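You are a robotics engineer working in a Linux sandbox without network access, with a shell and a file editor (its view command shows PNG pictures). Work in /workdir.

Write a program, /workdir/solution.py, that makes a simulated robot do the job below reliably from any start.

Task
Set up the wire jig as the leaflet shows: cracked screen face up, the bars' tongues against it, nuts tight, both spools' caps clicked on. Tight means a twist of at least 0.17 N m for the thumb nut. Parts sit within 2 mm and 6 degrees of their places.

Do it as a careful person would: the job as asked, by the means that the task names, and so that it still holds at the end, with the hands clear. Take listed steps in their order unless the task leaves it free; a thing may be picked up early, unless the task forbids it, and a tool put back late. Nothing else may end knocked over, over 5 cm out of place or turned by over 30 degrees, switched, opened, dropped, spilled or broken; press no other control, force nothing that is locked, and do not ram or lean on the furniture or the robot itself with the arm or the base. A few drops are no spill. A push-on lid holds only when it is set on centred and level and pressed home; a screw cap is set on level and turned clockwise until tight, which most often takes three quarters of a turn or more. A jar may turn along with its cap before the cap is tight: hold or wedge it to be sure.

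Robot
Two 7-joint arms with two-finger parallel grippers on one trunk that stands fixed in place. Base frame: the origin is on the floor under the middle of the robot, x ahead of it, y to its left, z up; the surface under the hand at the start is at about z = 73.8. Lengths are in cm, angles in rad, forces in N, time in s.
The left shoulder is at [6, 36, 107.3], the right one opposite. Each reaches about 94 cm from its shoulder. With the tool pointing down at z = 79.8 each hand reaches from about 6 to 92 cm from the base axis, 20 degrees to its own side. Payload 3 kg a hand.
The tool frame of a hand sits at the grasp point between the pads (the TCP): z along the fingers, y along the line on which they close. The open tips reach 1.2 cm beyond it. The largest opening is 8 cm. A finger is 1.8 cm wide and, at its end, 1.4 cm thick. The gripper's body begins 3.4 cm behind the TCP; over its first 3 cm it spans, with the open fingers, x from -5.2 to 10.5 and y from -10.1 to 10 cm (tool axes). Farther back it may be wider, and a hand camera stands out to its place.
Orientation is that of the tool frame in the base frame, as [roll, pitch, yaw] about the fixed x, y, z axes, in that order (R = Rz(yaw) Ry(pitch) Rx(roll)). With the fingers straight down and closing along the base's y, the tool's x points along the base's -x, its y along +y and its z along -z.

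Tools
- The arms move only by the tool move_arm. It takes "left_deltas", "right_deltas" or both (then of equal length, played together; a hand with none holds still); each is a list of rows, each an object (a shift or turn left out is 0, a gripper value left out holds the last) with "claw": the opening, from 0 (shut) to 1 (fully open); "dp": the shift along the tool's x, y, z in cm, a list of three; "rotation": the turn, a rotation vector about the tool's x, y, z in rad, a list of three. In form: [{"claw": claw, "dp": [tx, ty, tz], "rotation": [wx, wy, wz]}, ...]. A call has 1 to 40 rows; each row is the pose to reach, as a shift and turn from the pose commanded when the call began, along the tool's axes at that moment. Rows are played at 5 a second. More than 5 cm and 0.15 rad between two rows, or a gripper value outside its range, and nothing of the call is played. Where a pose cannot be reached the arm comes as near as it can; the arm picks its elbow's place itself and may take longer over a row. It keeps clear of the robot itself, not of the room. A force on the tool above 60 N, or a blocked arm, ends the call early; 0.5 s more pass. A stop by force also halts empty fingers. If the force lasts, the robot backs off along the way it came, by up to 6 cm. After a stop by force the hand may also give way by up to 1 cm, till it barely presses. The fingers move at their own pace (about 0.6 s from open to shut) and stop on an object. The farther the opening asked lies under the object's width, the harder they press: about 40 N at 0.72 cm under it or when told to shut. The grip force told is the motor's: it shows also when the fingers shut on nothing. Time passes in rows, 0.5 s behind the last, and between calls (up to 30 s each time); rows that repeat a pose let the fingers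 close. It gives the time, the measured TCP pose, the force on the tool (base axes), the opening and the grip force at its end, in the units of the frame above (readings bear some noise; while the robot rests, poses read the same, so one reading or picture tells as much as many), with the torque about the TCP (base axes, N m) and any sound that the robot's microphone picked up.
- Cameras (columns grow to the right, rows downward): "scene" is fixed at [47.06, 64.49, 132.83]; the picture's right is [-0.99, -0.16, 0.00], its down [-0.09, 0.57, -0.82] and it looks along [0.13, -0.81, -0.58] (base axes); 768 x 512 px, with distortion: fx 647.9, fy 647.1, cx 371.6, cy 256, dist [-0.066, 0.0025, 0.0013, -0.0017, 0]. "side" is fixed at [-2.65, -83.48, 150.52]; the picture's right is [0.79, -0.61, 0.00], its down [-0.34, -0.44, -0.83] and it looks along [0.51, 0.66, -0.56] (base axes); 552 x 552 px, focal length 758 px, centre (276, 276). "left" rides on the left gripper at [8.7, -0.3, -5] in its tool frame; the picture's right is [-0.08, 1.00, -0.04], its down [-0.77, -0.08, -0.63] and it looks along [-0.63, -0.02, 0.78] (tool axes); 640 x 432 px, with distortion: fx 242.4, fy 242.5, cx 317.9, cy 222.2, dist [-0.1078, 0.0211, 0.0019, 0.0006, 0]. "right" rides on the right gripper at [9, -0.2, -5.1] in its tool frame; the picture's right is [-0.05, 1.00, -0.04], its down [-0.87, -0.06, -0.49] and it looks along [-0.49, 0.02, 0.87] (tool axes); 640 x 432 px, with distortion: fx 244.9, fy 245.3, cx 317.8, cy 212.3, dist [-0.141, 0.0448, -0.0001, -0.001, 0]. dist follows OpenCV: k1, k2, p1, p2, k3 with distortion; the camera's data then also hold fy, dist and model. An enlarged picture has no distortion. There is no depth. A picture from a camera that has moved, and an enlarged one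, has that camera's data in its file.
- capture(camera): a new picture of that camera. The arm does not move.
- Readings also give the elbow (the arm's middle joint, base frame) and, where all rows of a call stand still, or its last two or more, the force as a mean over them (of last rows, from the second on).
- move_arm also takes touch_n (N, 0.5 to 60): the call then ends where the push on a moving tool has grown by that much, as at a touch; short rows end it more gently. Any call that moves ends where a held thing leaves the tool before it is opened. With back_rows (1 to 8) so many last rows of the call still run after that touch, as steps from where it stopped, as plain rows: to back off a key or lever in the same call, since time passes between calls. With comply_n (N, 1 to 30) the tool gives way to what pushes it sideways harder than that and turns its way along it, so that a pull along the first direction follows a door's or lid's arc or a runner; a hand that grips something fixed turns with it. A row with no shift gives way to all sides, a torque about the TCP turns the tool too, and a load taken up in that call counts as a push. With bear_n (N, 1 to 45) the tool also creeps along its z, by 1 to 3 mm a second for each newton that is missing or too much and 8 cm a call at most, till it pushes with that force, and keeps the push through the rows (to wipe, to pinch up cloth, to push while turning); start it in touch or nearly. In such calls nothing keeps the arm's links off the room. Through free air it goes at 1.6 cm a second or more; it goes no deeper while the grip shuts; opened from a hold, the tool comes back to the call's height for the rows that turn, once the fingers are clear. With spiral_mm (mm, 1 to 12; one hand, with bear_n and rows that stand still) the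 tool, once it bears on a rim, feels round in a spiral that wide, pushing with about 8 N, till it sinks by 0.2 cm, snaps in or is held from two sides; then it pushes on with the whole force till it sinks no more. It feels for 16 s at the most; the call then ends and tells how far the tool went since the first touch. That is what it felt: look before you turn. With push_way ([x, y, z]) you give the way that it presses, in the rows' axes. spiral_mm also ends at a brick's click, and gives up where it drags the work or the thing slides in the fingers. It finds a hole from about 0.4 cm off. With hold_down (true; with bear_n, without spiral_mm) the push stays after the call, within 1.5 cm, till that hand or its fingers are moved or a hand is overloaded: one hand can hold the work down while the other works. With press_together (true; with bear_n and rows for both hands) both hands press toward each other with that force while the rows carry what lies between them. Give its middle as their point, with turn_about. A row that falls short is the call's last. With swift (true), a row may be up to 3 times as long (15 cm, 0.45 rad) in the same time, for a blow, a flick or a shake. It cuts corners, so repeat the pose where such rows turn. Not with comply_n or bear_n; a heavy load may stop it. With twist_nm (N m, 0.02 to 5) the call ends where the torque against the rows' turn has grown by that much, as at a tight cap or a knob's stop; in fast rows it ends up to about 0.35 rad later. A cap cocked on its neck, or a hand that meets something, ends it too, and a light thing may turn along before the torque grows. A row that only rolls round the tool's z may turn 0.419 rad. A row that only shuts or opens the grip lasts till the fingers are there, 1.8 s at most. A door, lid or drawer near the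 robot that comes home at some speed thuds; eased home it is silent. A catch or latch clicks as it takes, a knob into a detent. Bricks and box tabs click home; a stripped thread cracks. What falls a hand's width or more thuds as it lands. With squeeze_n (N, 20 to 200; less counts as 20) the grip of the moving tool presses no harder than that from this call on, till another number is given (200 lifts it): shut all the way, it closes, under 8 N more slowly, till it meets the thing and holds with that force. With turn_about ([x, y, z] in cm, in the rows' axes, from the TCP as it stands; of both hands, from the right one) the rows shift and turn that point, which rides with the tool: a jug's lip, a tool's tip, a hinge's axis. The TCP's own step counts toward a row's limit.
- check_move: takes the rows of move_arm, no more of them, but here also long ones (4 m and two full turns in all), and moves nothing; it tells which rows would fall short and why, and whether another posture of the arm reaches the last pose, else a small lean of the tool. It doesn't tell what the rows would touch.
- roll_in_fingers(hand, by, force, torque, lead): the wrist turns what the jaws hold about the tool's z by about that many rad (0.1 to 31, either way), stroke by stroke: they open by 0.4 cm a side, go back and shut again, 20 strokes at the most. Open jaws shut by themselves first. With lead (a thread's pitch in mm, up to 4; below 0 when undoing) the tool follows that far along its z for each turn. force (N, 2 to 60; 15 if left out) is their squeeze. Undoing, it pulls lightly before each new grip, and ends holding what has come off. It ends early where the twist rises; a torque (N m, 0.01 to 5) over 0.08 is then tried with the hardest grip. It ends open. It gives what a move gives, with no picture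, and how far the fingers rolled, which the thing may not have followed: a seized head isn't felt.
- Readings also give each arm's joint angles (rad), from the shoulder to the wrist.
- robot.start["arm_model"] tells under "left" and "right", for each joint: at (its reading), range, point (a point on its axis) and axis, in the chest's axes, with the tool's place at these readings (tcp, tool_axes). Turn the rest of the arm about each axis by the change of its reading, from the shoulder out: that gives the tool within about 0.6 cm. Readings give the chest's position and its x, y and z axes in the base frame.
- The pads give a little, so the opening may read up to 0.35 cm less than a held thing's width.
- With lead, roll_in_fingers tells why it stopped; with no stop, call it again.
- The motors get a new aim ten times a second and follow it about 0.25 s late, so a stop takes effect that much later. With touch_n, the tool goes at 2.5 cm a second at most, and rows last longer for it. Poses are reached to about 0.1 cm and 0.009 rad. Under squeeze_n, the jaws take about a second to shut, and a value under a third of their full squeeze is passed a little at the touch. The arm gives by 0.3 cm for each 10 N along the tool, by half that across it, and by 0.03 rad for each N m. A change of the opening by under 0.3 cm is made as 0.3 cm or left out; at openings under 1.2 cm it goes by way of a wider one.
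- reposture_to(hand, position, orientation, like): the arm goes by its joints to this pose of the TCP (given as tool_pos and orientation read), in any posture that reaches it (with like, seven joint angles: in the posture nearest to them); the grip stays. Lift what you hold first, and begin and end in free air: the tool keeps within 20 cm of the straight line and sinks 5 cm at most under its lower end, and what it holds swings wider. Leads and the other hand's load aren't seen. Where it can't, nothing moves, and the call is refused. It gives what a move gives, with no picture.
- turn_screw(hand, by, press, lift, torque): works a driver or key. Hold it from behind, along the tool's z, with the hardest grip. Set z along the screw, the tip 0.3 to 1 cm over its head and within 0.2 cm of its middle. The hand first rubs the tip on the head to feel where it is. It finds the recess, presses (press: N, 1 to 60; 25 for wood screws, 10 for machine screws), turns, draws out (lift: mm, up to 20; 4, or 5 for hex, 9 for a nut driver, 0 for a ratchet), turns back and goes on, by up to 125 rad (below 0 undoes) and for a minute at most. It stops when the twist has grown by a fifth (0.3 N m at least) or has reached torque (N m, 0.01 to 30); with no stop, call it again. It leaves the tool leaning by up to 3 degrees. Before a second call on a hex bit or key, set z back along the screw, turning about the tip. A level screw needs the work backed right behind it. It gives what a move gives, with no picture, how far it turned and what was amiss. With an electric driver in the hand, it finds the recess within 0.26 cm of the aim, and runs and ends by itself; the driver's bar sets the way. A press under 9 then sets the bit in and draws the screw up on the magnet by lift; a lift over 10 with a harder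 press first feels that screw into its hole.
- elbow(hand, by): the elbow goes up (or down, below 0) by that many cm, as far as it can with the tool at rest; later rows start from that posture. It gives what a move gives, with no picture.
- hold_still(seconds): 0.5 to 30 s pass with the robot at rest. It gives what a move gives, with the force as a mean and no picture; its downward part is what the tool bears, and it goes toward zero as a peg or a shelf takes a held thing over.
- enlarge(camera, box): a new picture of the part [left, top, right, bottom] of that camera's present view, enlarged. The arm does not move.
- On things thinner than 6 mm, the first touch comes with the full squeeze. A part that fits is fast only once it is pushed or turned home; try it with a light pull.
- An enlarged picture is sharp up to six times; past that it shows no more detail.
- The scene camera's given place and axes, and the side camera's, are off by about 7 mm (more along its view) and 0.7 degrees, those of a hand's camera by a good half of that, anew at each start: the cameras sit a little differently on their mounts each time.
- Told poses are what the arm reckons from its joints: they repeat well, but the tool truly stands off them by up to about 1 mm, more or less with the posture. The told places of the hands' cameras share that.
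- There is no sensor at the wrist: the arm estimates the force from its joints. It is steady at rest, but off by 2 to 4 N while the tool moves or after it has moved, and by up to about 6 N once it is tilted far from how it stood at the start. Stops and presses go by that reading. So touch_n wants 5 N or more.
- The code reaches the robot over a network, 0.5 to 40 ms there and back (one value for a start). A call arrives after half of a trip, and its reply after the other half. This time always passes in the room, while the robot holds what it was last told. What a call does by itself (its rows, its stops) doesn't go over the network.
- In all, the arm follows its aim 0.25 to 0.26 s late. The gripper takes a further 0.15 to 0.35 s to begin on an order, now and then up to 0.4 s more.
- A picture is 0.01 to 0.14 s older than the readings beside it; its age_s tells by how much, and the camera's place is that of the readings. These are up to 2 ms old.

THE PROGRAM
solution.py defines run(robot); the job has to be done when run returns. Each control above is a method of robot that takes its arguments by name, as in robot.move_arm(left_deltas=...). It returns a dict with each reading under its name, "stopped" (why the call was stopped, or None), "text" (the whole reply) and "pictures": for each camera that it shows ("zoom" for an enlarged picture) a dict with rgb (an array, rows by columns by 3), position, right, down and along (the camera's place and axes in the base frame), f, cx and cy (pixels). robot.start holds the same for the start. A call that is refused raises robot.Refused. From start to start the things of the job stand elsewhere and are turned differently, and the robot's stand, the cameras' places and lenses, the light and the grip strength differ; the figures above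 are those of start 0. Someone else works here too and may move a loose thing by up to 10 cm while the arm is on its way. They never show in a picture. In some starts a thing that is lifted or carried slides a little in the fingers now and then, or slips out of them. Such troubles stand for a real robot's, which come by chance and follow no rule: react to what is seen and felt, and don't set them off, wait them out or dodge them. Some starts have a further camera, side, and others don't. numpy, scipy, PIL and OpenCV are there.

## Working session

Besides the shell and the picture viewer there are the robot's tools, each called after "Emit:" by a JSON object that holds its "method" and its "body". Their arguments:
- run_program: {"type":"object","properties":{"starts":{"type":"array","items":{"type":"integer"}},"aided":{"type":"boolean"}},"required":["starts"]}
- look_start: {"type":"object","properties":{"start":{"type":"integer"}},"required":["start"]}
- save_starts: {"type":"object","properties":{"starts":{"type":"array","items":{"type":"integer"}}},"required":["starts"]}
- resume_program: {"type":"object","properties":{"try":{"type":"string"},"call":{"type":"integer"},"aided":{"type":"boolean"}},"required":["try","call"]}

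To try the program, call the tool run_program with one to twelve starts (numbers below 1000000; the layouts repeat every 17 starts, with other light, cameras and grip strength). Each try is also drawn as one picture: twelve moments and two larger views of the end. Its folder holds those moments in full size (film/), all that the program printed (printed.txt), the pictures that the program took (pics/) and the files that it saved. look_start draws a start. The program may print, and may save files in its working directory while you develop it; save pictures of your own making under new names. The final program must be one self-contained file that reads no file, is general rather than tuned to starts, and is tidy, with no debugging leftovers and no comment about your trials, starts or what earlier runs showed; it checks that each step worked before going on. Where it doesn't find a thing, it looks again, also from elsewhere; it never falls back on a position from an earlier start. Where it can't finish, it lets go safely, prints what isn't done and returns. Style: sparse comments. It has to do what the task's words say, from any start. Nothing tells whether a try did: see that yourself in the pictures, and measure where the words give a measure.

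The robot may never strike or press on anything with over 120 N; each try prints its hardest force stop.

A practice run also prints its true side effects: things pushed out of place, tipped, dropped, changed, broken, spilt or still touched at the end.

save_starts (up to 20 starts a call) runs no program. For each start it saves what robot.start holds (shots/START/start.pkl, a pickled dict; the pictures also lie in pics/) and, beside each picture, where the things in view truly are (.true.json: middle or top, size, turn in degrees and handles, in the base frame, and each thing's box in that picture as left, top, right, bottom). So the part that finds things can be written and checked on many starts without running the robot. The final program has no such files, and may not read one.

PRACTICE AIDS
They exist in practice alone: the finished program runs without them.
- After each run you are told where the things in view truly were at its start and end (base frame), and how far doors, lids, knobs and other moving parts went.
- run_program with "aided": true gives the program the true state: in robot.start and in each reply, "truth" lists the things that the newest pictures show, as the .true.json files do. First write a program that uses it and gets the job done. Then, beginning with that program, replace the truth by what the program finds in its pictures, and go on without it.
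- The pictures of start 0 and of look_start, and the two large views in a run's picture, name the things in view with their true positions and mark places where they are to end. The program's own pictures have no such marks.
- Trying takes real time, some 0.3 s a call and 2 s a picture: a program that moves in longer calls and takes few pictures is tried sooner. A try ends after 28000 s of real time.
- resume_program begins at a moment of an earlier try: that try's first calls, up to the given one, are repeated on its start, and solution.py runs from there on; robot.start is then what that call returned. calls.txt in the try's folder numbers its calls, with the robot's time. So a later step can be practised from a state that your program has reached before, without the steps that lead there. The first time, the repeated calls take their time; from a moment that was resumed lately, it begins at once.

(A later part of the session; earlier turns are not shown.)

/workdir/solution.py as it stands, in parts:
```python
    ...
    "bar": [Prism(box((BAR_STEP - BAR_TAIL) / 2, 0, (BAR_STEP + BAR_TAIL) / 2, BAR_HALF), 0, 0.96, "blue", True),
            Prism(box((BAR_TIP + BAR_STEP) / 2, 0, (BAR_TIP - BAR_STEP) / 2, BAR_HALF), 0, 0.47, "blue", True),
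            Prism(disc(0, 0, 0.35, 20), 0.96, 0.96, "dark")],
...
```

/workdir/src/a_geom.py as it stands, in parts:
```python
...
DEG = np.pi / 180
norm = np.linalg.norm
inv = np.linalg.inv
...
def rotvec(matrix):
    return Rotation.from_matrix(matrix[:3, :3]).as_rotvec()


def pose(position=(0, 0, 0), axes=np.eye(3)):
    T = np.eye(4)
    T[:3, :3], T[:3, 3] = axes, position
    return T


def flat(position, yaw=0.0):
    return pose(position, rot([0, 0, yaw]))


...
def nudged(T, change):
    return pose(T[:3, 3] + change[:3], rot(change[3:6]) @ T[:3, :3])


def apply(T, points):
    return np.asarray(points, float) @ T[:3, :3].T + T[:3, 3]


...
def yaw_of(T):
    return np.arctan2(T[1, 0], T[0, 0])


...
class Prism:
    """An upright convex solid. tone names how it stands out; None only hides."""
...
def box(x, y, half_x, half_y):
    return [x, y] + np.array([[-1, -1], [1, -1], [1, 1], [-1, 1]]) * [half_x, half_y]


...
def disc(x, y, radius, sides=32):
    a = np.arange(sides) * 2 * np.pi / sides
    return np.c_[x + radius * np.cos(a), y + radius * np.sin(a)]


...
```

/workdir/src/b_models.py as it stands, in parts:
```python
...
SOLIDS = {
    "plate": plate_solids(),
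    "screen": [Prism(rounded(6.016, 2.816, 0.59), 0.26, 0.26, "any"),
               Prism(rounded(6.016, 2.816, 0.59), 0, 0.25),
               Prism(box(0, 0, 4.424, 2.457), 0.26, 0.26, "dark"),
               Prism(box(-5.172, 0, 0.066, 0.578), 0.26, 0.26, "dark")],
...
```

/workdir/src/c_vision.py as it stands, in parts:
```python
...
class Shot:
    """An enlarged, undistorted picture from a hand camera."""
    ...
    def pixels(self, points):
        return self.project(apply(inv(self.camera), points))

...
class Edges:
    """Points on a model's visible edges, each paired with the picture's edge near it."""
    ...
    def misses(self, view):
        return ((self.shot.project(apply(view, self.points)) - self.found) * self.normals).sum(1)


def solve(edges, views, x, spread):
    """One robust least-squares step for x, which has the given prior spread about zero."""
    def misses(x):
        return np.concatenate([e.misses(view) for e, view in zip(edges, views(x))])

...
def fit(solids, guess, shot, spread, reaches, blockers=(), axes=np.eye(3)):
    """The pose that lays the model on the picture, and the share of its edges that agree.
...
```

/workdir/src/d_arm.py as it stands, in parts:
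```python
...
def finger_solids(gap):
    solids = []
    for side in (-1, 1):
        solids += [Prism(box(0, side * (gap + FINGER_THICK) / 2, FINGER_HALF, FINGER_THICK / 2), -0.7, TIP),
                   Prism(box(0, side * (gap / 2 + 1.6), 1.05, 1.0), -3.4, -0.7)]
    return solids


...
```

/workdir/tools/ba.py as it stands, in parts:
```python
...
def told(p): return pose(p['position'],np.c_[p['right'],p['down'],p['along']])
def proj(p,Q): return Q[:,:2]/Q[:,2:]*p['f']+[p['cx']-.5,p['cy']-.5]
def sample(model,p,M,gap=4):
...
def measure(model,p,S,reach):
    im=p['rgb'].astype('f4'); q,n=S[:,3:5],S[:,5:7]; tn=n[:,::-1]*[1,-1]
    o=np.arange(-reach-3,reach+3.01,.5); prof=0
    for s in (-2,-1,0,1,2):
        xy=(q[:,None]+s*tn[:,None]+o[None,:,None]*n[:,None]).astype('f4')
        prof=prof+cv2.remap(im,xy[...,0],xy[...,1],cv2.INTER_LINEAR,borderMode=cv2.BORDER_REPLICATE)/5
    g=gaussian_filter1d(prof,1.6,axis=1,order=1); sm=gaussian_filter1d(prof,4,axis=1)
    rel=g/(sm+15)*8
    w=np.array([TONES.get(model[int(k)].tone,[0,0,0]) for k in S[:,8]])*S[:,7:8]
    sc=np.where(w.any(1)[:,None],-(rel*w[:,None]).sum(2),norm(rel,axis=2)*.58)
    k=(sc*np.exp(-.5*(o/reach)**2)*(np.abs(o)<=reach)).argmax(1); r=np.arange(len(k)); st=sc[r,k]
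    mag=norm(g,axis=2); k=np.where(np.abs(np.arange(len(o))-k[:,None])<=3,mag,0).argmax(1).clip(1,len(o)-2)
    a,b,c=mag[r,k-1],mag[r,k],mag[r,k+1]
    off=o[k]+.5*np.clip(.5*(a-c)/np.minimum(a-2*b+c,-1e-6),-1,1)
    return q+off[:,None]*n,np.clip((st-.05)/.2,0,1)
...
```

```bash
cd /workdir; ls src runs; sed -i 's/^BAR_TAIL, BAR_STEP, BAR_TIP, BAR_HALF = .*/BAR_TAIL, BAR_STEP, BAR_TIP, BAR_HALF = 1.725, 1.525, 2.845, 0.67/; s/BAR_HALF), 0, 0.47, "blue"/BAR_HALF), 0, 0.51, "blue"/' src/b_models.py
cat > tools/lib.py <<'EOF'
import glob,pickle,sys,time
for f in sorted(glob.glob('/workdir/src/[a-w]_*.py')): exec(compile(open(f).read(),f,'exec'))
def shot_of(l):
    s=Shot.__new__(Shot); s.__dict__.update(l['shot']); s.rgb=s.rgb.astype('f4'); s.fingers=finger_solids(l['gap']); return s
def tile(ims,name,cols=2,w=640):
    ims=[cv2.resize(i,(w,w*435//640),interpolation=cv2.INTER_AREA) for i in ims]
    while len(ims)%cols: ims.append(ims[0]*0)
    cv2.imwrite(name,np.vstack([np.hstack(ims[i:i+cols]) for i in range(0,len(ims),cols)]))
def bgr(s): return np.ascontiguousarray(s.rgb[...,::-1].astype('u1'))
def overlay(im,s,solids,T,col=(0,255,0),blockers=()):
    e=Edges(solids,T,s,.05,blockers)
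    for q in s.pixels(apply(T,e.points)): cv2.circle(im,tuple(np.round(q*16).astype(int)),6,col,-1,cv2.LINE_AA,4)
EOF
cat > tmp/t.py <<'EOF'
exec(open('tools/lib.py').read())
ims=[]
for st,board in ((4,60.7),(14,60.5),(15,59.8)):
    L=pickle.load(open(f'runs/009_start{st}/log.pkl','rb'))
    for h in('left','right'):
        C=[l for l in L if l['tag']=='cal' and l['hand']==h]; S=[shot_of(l) for l in C]
        t=[l for l in L if l['tag']=='touch' and l['hand']==h][0]
        sol=SOLIDS['plate']; P0=flat(C[0]['P'][:3,3],yaw_of(C[0]['P']))
        def parts(x): return nudged(np.eye(4),x[:6]), nudged(P0,np.r_[x[6:9],0,0,x[9]]), 1+x[10]
        def views(x):
            E,P,s=parts(x); return [inv(q.told@E)@P@np.diag([s,s,s,1]) for q in S]
        edges=[Edges(sol,l['P'],s,.1) for l,s in zip(C,S)]; x=np.zeros(11)
        for r in (60,20,6,2,2):
            for e in edges: e.reach=r
            x=solve(edges,views,x,[.4]*3+[.01]*3+[3,3,3,.1,.1])
        E,P,s=parts(x)
        print(st,h,np.round(x[:6],3),np.round(P[:3,3],2),round(yaw_of(P)/DEG,2),'scale',round(s,4),round(board/60,4),'touch-plate',round(t['z'][2]-P[2,3],3),np.round([np.median(np.abs(e.misses(v))) for e,v in zip(edges,views(x))],2))
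        ims+=[bgr(shot_of(l)) for l in L if l['tag']=='survey' and l['hand']==h][:2]
tile(ims,'tmp/a.png',4,440)
EOF
python3 tmp/t.py
```

```text
runs:
002_start0
004_start0
005_start0
006_start0
007_start0
008_start0
009_start11
009_start14
009_start15
009_start4

src:
a_geom.py
b_models.py
c_vision.py
d_arm.py
e1.py
e2.py
e3.py
e4.py
e5.py
exp_base.py
x1.py
4 left [-0.016 -0.139 -0.921  0.001 -0.01   0.   ] [72.49 -7.22 76.35] -98.08 scale 1.0131 1.0117 touch-plate 1.522 [0.4  0.51 2.51 0.47 0.3  0.9  0.21]
4 right [-0.011  0.046 -0.368 -0.     0.001  0.009] [72.48 -7.16 76.42] -98.18 scale 1.0347 1.0117 touch-plate 1.425 [0.23 0.3  1.06 0.23 0.18 3.94 0.45]
14 left [-0.06   0.101  0.074 -0.007 -0.006  0.005] [79.76 -1.44 75.4 ] -90.73 scale 1.0133 1.0083 touch-plate 1.329 [0.19 0.52 0.45 0.42 0.18 0.42 0.21]
14 right [ 0.409  0.102 -0.056  0.007  0.005 -0.009] [79.71 -1.44 75.37] -90.3 scale 1.0105 1.0083 touch-plate 1.245 [0.18 0.28 0.33 0.33 0.15 0.55 0.35]
15 left [0.063 0.381 0.386 0.003 0.001 0.   ] [76.85 13.88 75.83] -83.23 scale 0.9944 0.9967 touch-plate 1.206 [0.35 0.62 0.79 0.29 0.41 0.28 0.24]
15 right [-0.398  0.031  0.024 -0.004  0.01   0.001] [76.8  13.97 76.14] -83.08 scale 0.9933 0.9967 touch-plate 1.08 [0.4  0.5  0.31 0.37 0.27 0.62 0.18]
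```

View /workdir/tmp/a.png

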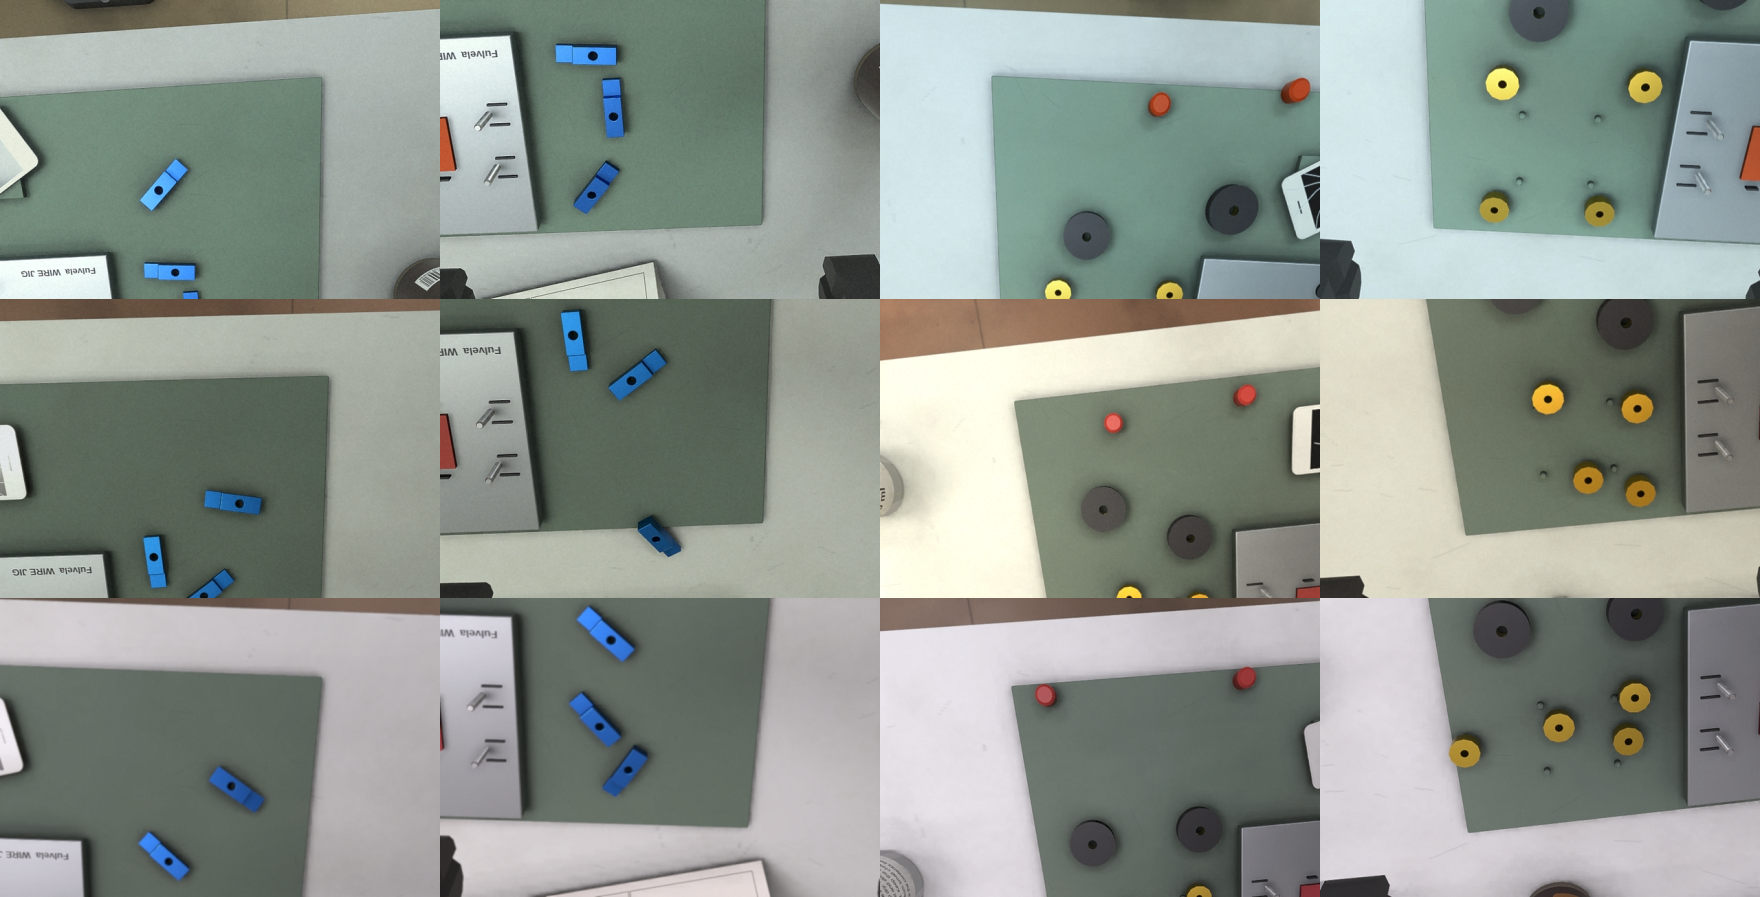

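```bash
cd /workdir; cat > tmp/t.py <<'EOF'
exec(open('tools/lib.py').read())
from scipy.optimize import least_squares
np.set_printoptions(suppress=True,linewidth=200)
for st,board in ((4,60.7),(14,60.5),(15,59.8)):
    L=pickle.load(open(f'runs/009_start{st}/log.pkl','rb'))
    for h in('left','right'):
        C=[l for l in L if l['tag']=='cal' and l['hand']==h]; S=[shot_of(l) for l in C]
        t=[l for l in L if l['tag']=='touch' and l['hand']==h][0]
        sol=SOLIDS['plate']; P0=flat(C[0]['P'][:3,3],yaw_of(C[0]['P']))
        F=[fit(sol,l['P'],s,(1,1,1,.03,.03,.03),(.3,.2,.1,.05,.05)) for l,s in zip(C,S)]
        M=[inv(s.camera)@f[0] for s,f in zip(S,F)]
        med=[np.median(np.abs(Edges(sol,f[0],s,.05).misses(m))) for s,f,m in zip(S,F,M)]
        def per(x):
            E,P,s=nudged(np.eye(4),x[:6]), nudged(P0,np.r_[x[6:9],0,0,x[9]]), 1+x[10]
            Ts=[q.told@E@pose(m[:3,3]*s,m[:3,:3]) for q,m in zip(S,M)]
            return np.array([np.r_[T[:3,3]-P[:3,3],rotvec(T@inv(P))] for T in Ts])
        r=least_squares(lambda x:np.r_[(per(x)/([.03]*3+[.002]*3)).ravel(),x[:6]/([.4]*3+[.01]*3)],np.zeros(11))
        x=r.x; P=nudged(P0,np.r_[x[6:9],0,0,x[9]]); sd=np.sqrt(np.diag(inv(r.jac.T@r.jac)))
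        print(st,h,np.round(x[:6],3),np.round(P[:3,3],2),'scale',round(1+x[10],4),round(board/60,4),'touch-plate',round(t['z'][2]-P[2,3],3),'sd',np.round(sd[[0,1,2,8,10]],3))
        if st!=14: print(np.round(np.c_[per(x)*([10]*3+[1000]*3),[f[1] for f in F],med],2))
EOF
python3 tmp/t.py; grep -o '"age_s": [0-9.]*' runs/009_start4/pics/*zoom.json | awk '{printf "%s ", $2}'; head -20 runs/009_start4/calls.txt | tr '\n' ';'
```

```text
4 left [-0.074 -0.225 -0.828 -0.001 -0.007 -0.007] [72.48 -7.24 76.34] scale 1.0101 1.0117 touch-plate 1.53 sd [0.038 0.039 0.178 0.052 0.008]
[[-0.    0.57  0.18 -0.97  0.19 -0.15  0.95  0.17]
 [-0.73 -1.03  1.57 -3.54  6.34 -3.57  0.8   0.3 ]
 [ 0.85 -0.36  0.93  1.09  0.53  2.28  0.86  0.31]
 [-0.19  0.25 -0.49  2.74 -9.26  0.95  0.92  0.26]
 [-0.21  0.52 -0.44  1.93  2.33  0.29  0.94  0.12]
 [ 0.04 -0.06 -1.41  0.58  1.83  0.25  0.88  0.19]
 [ 0.24  0.12 -0.33  3.34  2.05 -0.05  0.93  0.13]]
4 right [-0.048 -0.36   0.572 -0.003  0.003  0.013] [72.45 -7.15 76.51] scale 0.991 1.0117 touch-plate 1.343 sd [0.038 0.132 0.373 0.044 0.016]
[[ 0.06  0.03 -0.71  2.63  1.    0.97  0.9   0.18]
 [-0.31  0.53 -0.4   3.82 -3.28  2.97  0.95  0.15]
 [-0.86 -0.12  0.67 -1.11  3.09 -1.22  0.68  0.45]
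 [-0.14 -0.14 -0.97  3.   -0.97  0.65  0.96  0.16]
 [ 0.21 -0.48 -0.38  2.7   3.71  0.01  0.89  0.16]
 [ 0.62  0.8   3.   -1.32 -7.03 -1.6   0.66  0.45]
 [ 0.42 -0.63 -1.2   1.69  6.74 -1.78  0.94  0.12]]
14 left [-0.082  0.114  0.117 -0.006 -0.004  0.001] [79.74 -1.44 75.38] scale 1.013 1.0083 touch-plate 1.351 sd [0.034 0.035 0.118 0.065 0.006]
14 right [ 0.475  0.037  0.055  0.006  0.001 -0.003] [79.69 -1.47 75.35] scale 1.0067 1.0083 touch-plate 1.261 sd [0.035 0.036 0.134 0.063 0.007]
15 left [-0.066  0.364  0.206  0.001  0.008 -0.007] [76.84 13.88 75.76] scale 1.0047 0.9967 touch-plate 1.276 sd [0.036 0.089 0.385 0.045 0.016]
[[-0.    0.17  0.2  -1.05 -2.09 -1.49  0.93  0.21]
 [ 0.43 -0.15  0.5  -4.64  4.86 -0.84  0.72  0.26]
 [-0.61  0.35  0.86  0.11 -1.78  2.1   0.69  0.44]
 [ 0.01  0.25 -0.33  2.47 -0.58  1.03  0.91  0.17]
 [-0.08 -0.09 -0.41  0.82  1.48  0.92  0.94  0.16]
 [-0.15 -0.3  -0.39 -0.59  3.19 -0.51  0.89  0.26]
 [ 0.4  -0.25 -0.43  1.19  3.4  -1.21  0.91  0.13]]
15 right [-0.371 -0.081  0.016 -0.006  0.008  0.002] [76.82 13.98 76.  ] scale 0.9982 0.9967 touch-plate 1.224 sd [0.03  0.036 0.067 0.064 0.004]
[[ 0.57 -0.38 -0.73  4.12 -3.04  0.88  0.9   0.26]
 [-0.6   0.26  0.53  5.45  1.85  0.32  0.79  0.4 ]
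 [-0.47  0.16  0.15 -2.24 -4.05  0.21  0.72  0.44]
 [ 0.26 -0.14  0.1   0.47 -0.14 -1.47  0.79  0.23]
 [ 0.43 -0.38 -0.14  1.08  2.05 -1.07  0.92  0.17]
 [-0.4   0.2   0.41  2.21 -2.99  2.18  0.81  0.23]
 [ 0.2   0.27 -0.31  1.08  3.31 -1.05  0.93  0.11]]
0.114 0.117 0.122 0.117 0.131 0.114 0.106 0.1 0.11 0.106 0.118 0.115 0.116 0.118 0.106 0.111 0.135 0.105 0.106 0.117 0.118 0.115 0.111 0.107 1 1.9 s move_arm;2 3.8 s move_arm;3 3.8 s enlarge;4 6.9 s move_arm;5 7.0 s enlarge;6 8.5 s move_arm;7 8.6 s enlarge;8 12.4 s move_arm;9 12.4 s enlarge;10 14.0 s move_arm;11 14.0 s enlarge;12 17.2 s move_arm;13 17.2 s enlarge;14 18.8 s move_arm;15 18.8 s enlarge;16 22.4 s move_arm;17 22.4 s enlarge;18 29.0 s move_arm;19 29.0 s enlarge;20 29.0 s enlarge;
```

```bash
cd /workdir; cat > tmp/t2.py <<'EOF'
exec(open('tools/lib.py').read())
np.set_printoptions(suppress=True,linewidth=200)
ims=[]
for st,h,k in ((4,'right',5),(15,'left',2)):
    L=pickle.load(open(f'runs/009_start{st}/log.pkl','rb'))
    l=[l for l in L if l['tag']=='cal' and l['hand']==h][k]; s=shot_of(l); sol=SOLIDS['plate']
    T,sc=fit(sol,l['P'],s,(1,1,1,.03,.03,.03),(.3,.2,.1,.05,.05))
    e=Edges(sol,T,s,.15); m=e.misses(inv(s.camera)@T)
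    print(s.f,[(int(o),round(float(np.median(m[e.owner==o])),2)) for o in np.unique(e.owner)])
    im=cv2.resize(bgr(s),None,fx=2,fy=2,interpolation=cv2.INTER_CUBIC)
    for q,n,d,w in zip(s.pixels(apply(T,e.points)),e.normals,m,e.weight):
        if w>.5: cv2.line(im,tuple(np.round((q*2+.5)*16).astype(int)),tuple(np.round(((q-5*d*n)*2+.5)*16).astype(int)),(0,0,255),1,cv2.LINE_AA,4)
    ims.append(im[100:700])
cv2.imwrite('tmp/a.png',np.vstack(ims))
EOF
python3 tmp/t2.py
```

```text
436.5 [(0, -0.11), (2, 0.32), (3, 0.04), (4, 0.41), (5, 0.55), (6, 1.2), (7, -0.17), (8, 0.28), (9, 0.3), (10, -0.11), (11, 0.17), (12, 0.07), (13, -0.53), (14, 1.72), (15, 1.0), (16, 1.71), (17, -0.45), (18, 0.17), (19, 0.21), (20, 0.61), (21, 0.19), (22, 0.46)]
474.0 [(0, -0.01), (2, 0.5), (3, 0.92), (4, 1.07), (5, 0.33), (6, 2.8), (7, 0.58), (8, 0.96), (9, 0.65), (10, 0.25), (11, 0.61), (12, 0.34), (13, 0.54), (14, 0.52), (15, 0.59), (16, 0.78), (17, 0.42), (18, 0.45), (19, 0.92), (20, 0.97), (21, 0.53), (22, 0.58)]
```

View /workdir/tmp/a.png

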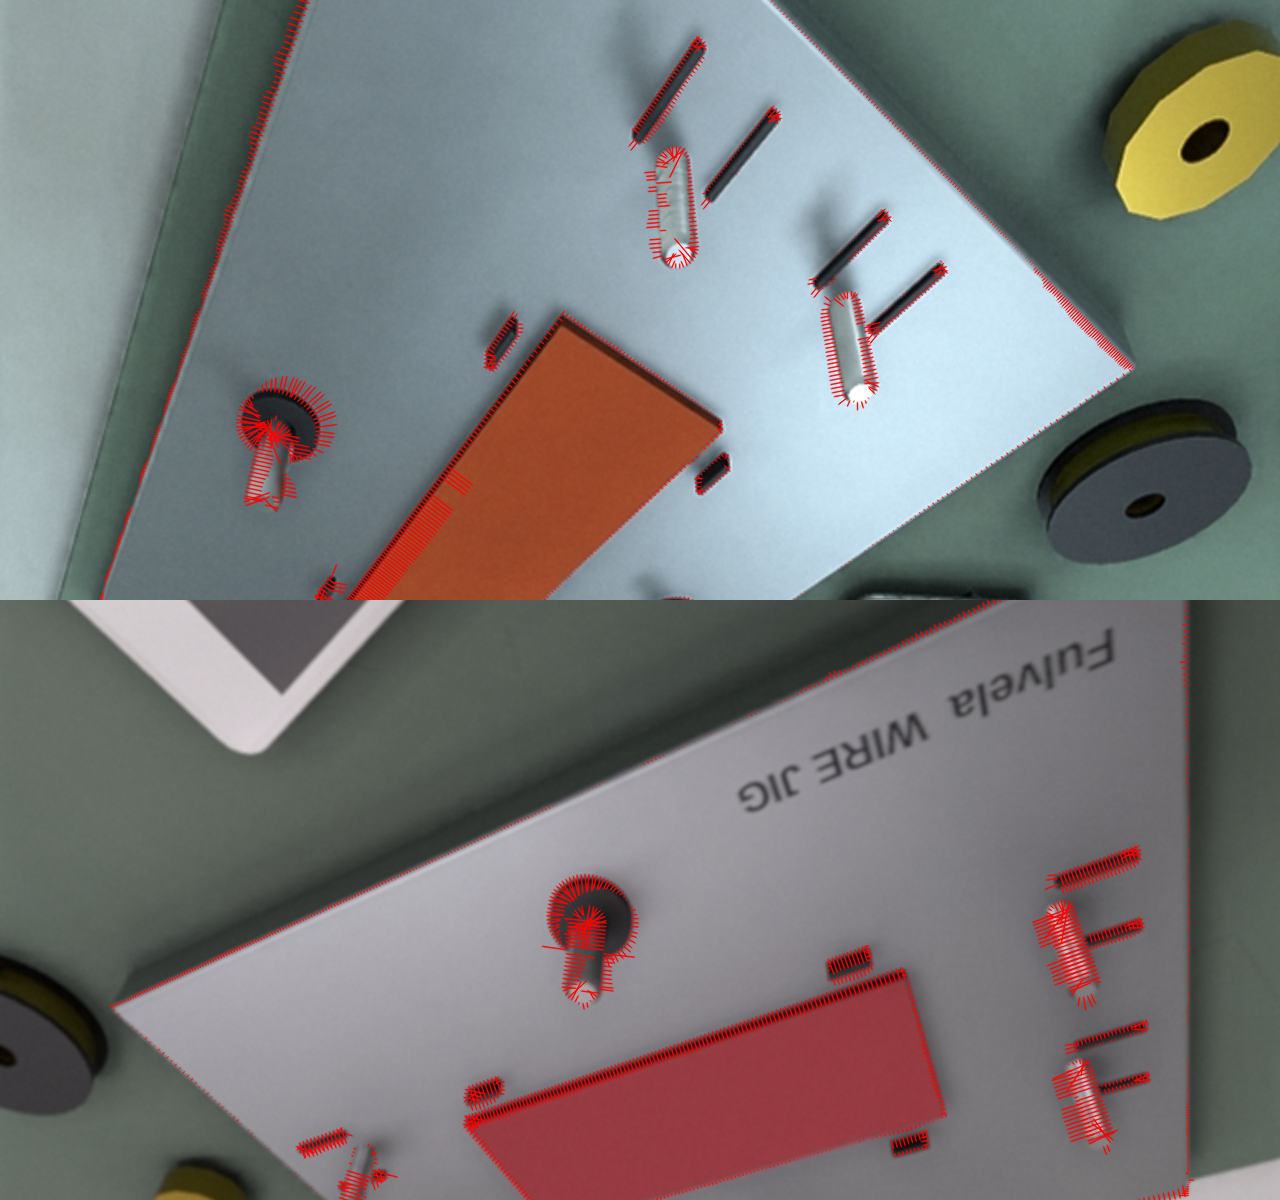

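```bash
cd /workdir; cat > tmp/t3.py <<'EOF'
src=open('tools/ba.py').read()
src=src.replace("mag=norm(g,axis=2);","mag=norm(gaussian_filter1d(255*(prof/255)**GAMMA,1.6,axis=1,order=1),axis=2);")
src=src.replace("def proj(p,Q): return Q[:,:2]/Q[:,2:]*p['f']+","LENS=np.zeros(5)\ndef proj(p,Q):\n    xy=Q[:,:2]/Q[:,2:]\n    return (xy*(1+LENS[:2])*(1+LENS[2]*(xy**2).sum(1,keepdims=True)))*p['f']+LENS[3:]+")
exec(src)
np.set_printoptions(suppress=True,linewidth=220)
D=dict(px=11.34,py=8.24,ax=5.72,ay=2.225,ah=.353,fx=4.66,fy=2.959,fl=.465,fw=.085,fh=.48,rx=9.709,rl=.75,ro=.825,rw=.086,rh=.193,sx=8.932,sy=2.232,sr=.289,sh=2.35,cy=6.013,cr=.87,ch=.281,pr=.369,pH=2.4)
names=list(D); print(names)
def model(v):
    d=type('d',(),dict(zip(names,v*SC)))
    m=[Prism(box(0,0,d.px,d.py),0,0,'any'),Prism(box(0,0,d.ax,d.ay),0,d.ah,'red')]
    for b in(-1,1):
        m+=[Prism(disc(0,b*d.cy,d.cr),0,d.ch,'dark'),Prism(disc(0,b*d.cy,d.pr),d.ch,d.pH,'any')]
        for a in(-1,1):
            m+=[Prism(box(a*d.fx,b*d.fy,d.fl,d.fw),0,d.fh,'dark'),Prism(disc(a*d.sx,b*d.sy,d.sr),0,d.sh,'any')]
            m+=[Prism(box(a*d.rx,b*d.sy+c*d.ro,d.rl,d.rw),0,d.rh,'dark') for c in(-1,1)]
    return m
for st,board,h in ((4,60.7,'right'),(4,60.7,'left'),(15,59.8,'left'),(14,60.5,'right')):
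  for GAMMA in (1,2.2):
    SC=board/60
    C=[l for l in pickle.load(open(f'runs/009_start{st}/log.pkl','rb')) if l['tag']=='cal' and l['hand']==h]
    pics=[dict(rgb=l['shot']['rgb'],f=l['shot']['f'],cx=l['shot']['centre'][0]+.5,cy=l['shot']['centre'][1]+.5) for l in C]
    M0=[inv(l['shot']['camera'])@l['P'] for l in C]; M0=[pose(m[:3,3]*SC,m[:3,:3]) for m in M0]; n=len(pics); cache={}
    def build(x):
        LENS[:]=x[:5]; key=x[5:5+len(D)].tobytes()
        if key not in cache: cache[key]=model(x[5:5+len(D)])
        return cache[key],[nudged(m,j) for m,j in zip(M0,x[5+len(D):].reshape(-1,6))]
    x0=np.r_[np.zeros(5),list(D.values()),np.zeros(6*n)]
    pd=np.full(len(D),.1); pd[names.index('rx')]=0
    x=solve(build,x0,lambda r:np.r_[.02,.02,.02,0,0,pd,([1]*3+[.03]*3)*n],pics,[.2,.15,.1,.1,.05],2)
    print(st,h,GAMMA,'lens',np.round(x[:5],4),np.round((x-x0)[5:5+len(D)]*1000).astype(int))
EOF
time python3 tmp/t3.py
```

```text
['px', 'py', 'ax', 'ay', 'ah', 'fx', 'fy', 'fl', 'fw', 'fh', 'rx', 'rl', 'ro', 'rw', 'rh', 'sx', 'sy', 'sr', 'sh', 'cy', 'cr', 'ch', 'pr', 'pH']
median 0.16397324718478973 inl 0.8954949995412423
4 right 1 lens [0.0024 0.0009 0.0018 0.     0.    ] [ 24  21   6   0   1  10   2 -11  -5   8   0  -2  -1  -2   6   4   1  -8 -70  10  -6 -12  -9  36]
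median 0.1507347386867428 inl 0.8915618735192272
4 right 2.2 lens [ 0.002   0.0009 -0.0001  0.      0.    ] [ 13  12   9  10  18   6   1  -2   4  25   0   7   0   4  17  -2   2  -5 -12   8   4   3  -6  33]
median 0.18531804290961754 inl 0.9245543098695093
4 left 1 lens [-0.0012 -0.0023 -0.0008  0.      0.    ] [34 27  4  2 13 -1  3 -6 -4 24  0 -8  0 -1 20  2  3 -7 64  8 -6 21 -4 62]
median 0.1824987437927162 inl 0.9134922809902256
4 left 2.2 lens [0.0014 0.0004 0.0002 0.     0.    ] [18 13  9  9 16 -2  0  1  3 31  0  3  0  4 32  3  1 -4 76  4  2 22 -1 62]
median 0.15148100488249766 inl 0.9105488594481522
15 left 1 lens [ 0.0013 -0.0001  0.0019  0.      0.    ] [  41   45  -14  -10   37   -4    1  -21  -11   17    0  -17   -1   -8   39   18    3  -21 -144    9  -31   41   -7   57]
median 0.1442991823747168 inl 0.9123604386918289
15 left 2.2 lens [0.0026 0.0013 0.003  0.     0.    ] [  19   24    6    9   22   -2    3   -8    4   28    0   -8    0    5   42   24    2  -11 -188    6   -5   29    1   53]
median 0.19035279190946425 inl 0.9306108323239315
14 right 1 lens [-0.0028 -0.0055  0.0077  0.      0.    ] [ 55  63  10   3  21   4  12  -7  -7  23   0  -4   2  -3  17  -9   9 -12  66  26  -9  30  -6  32]
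median 0.18182939178375662 inl 0.9143398827990348
14 right 2.2 lens [-0.0027 -0.0066  0.0077  0.      0.    ] [ 23  35   7  10  12  -4   6  -1   3  22   0  -3   1   5  18 -26   4 -17  67  12   2  23  -7  39]
real	0m14.448s
user	0m19.036s
sys	0m0.185s
```

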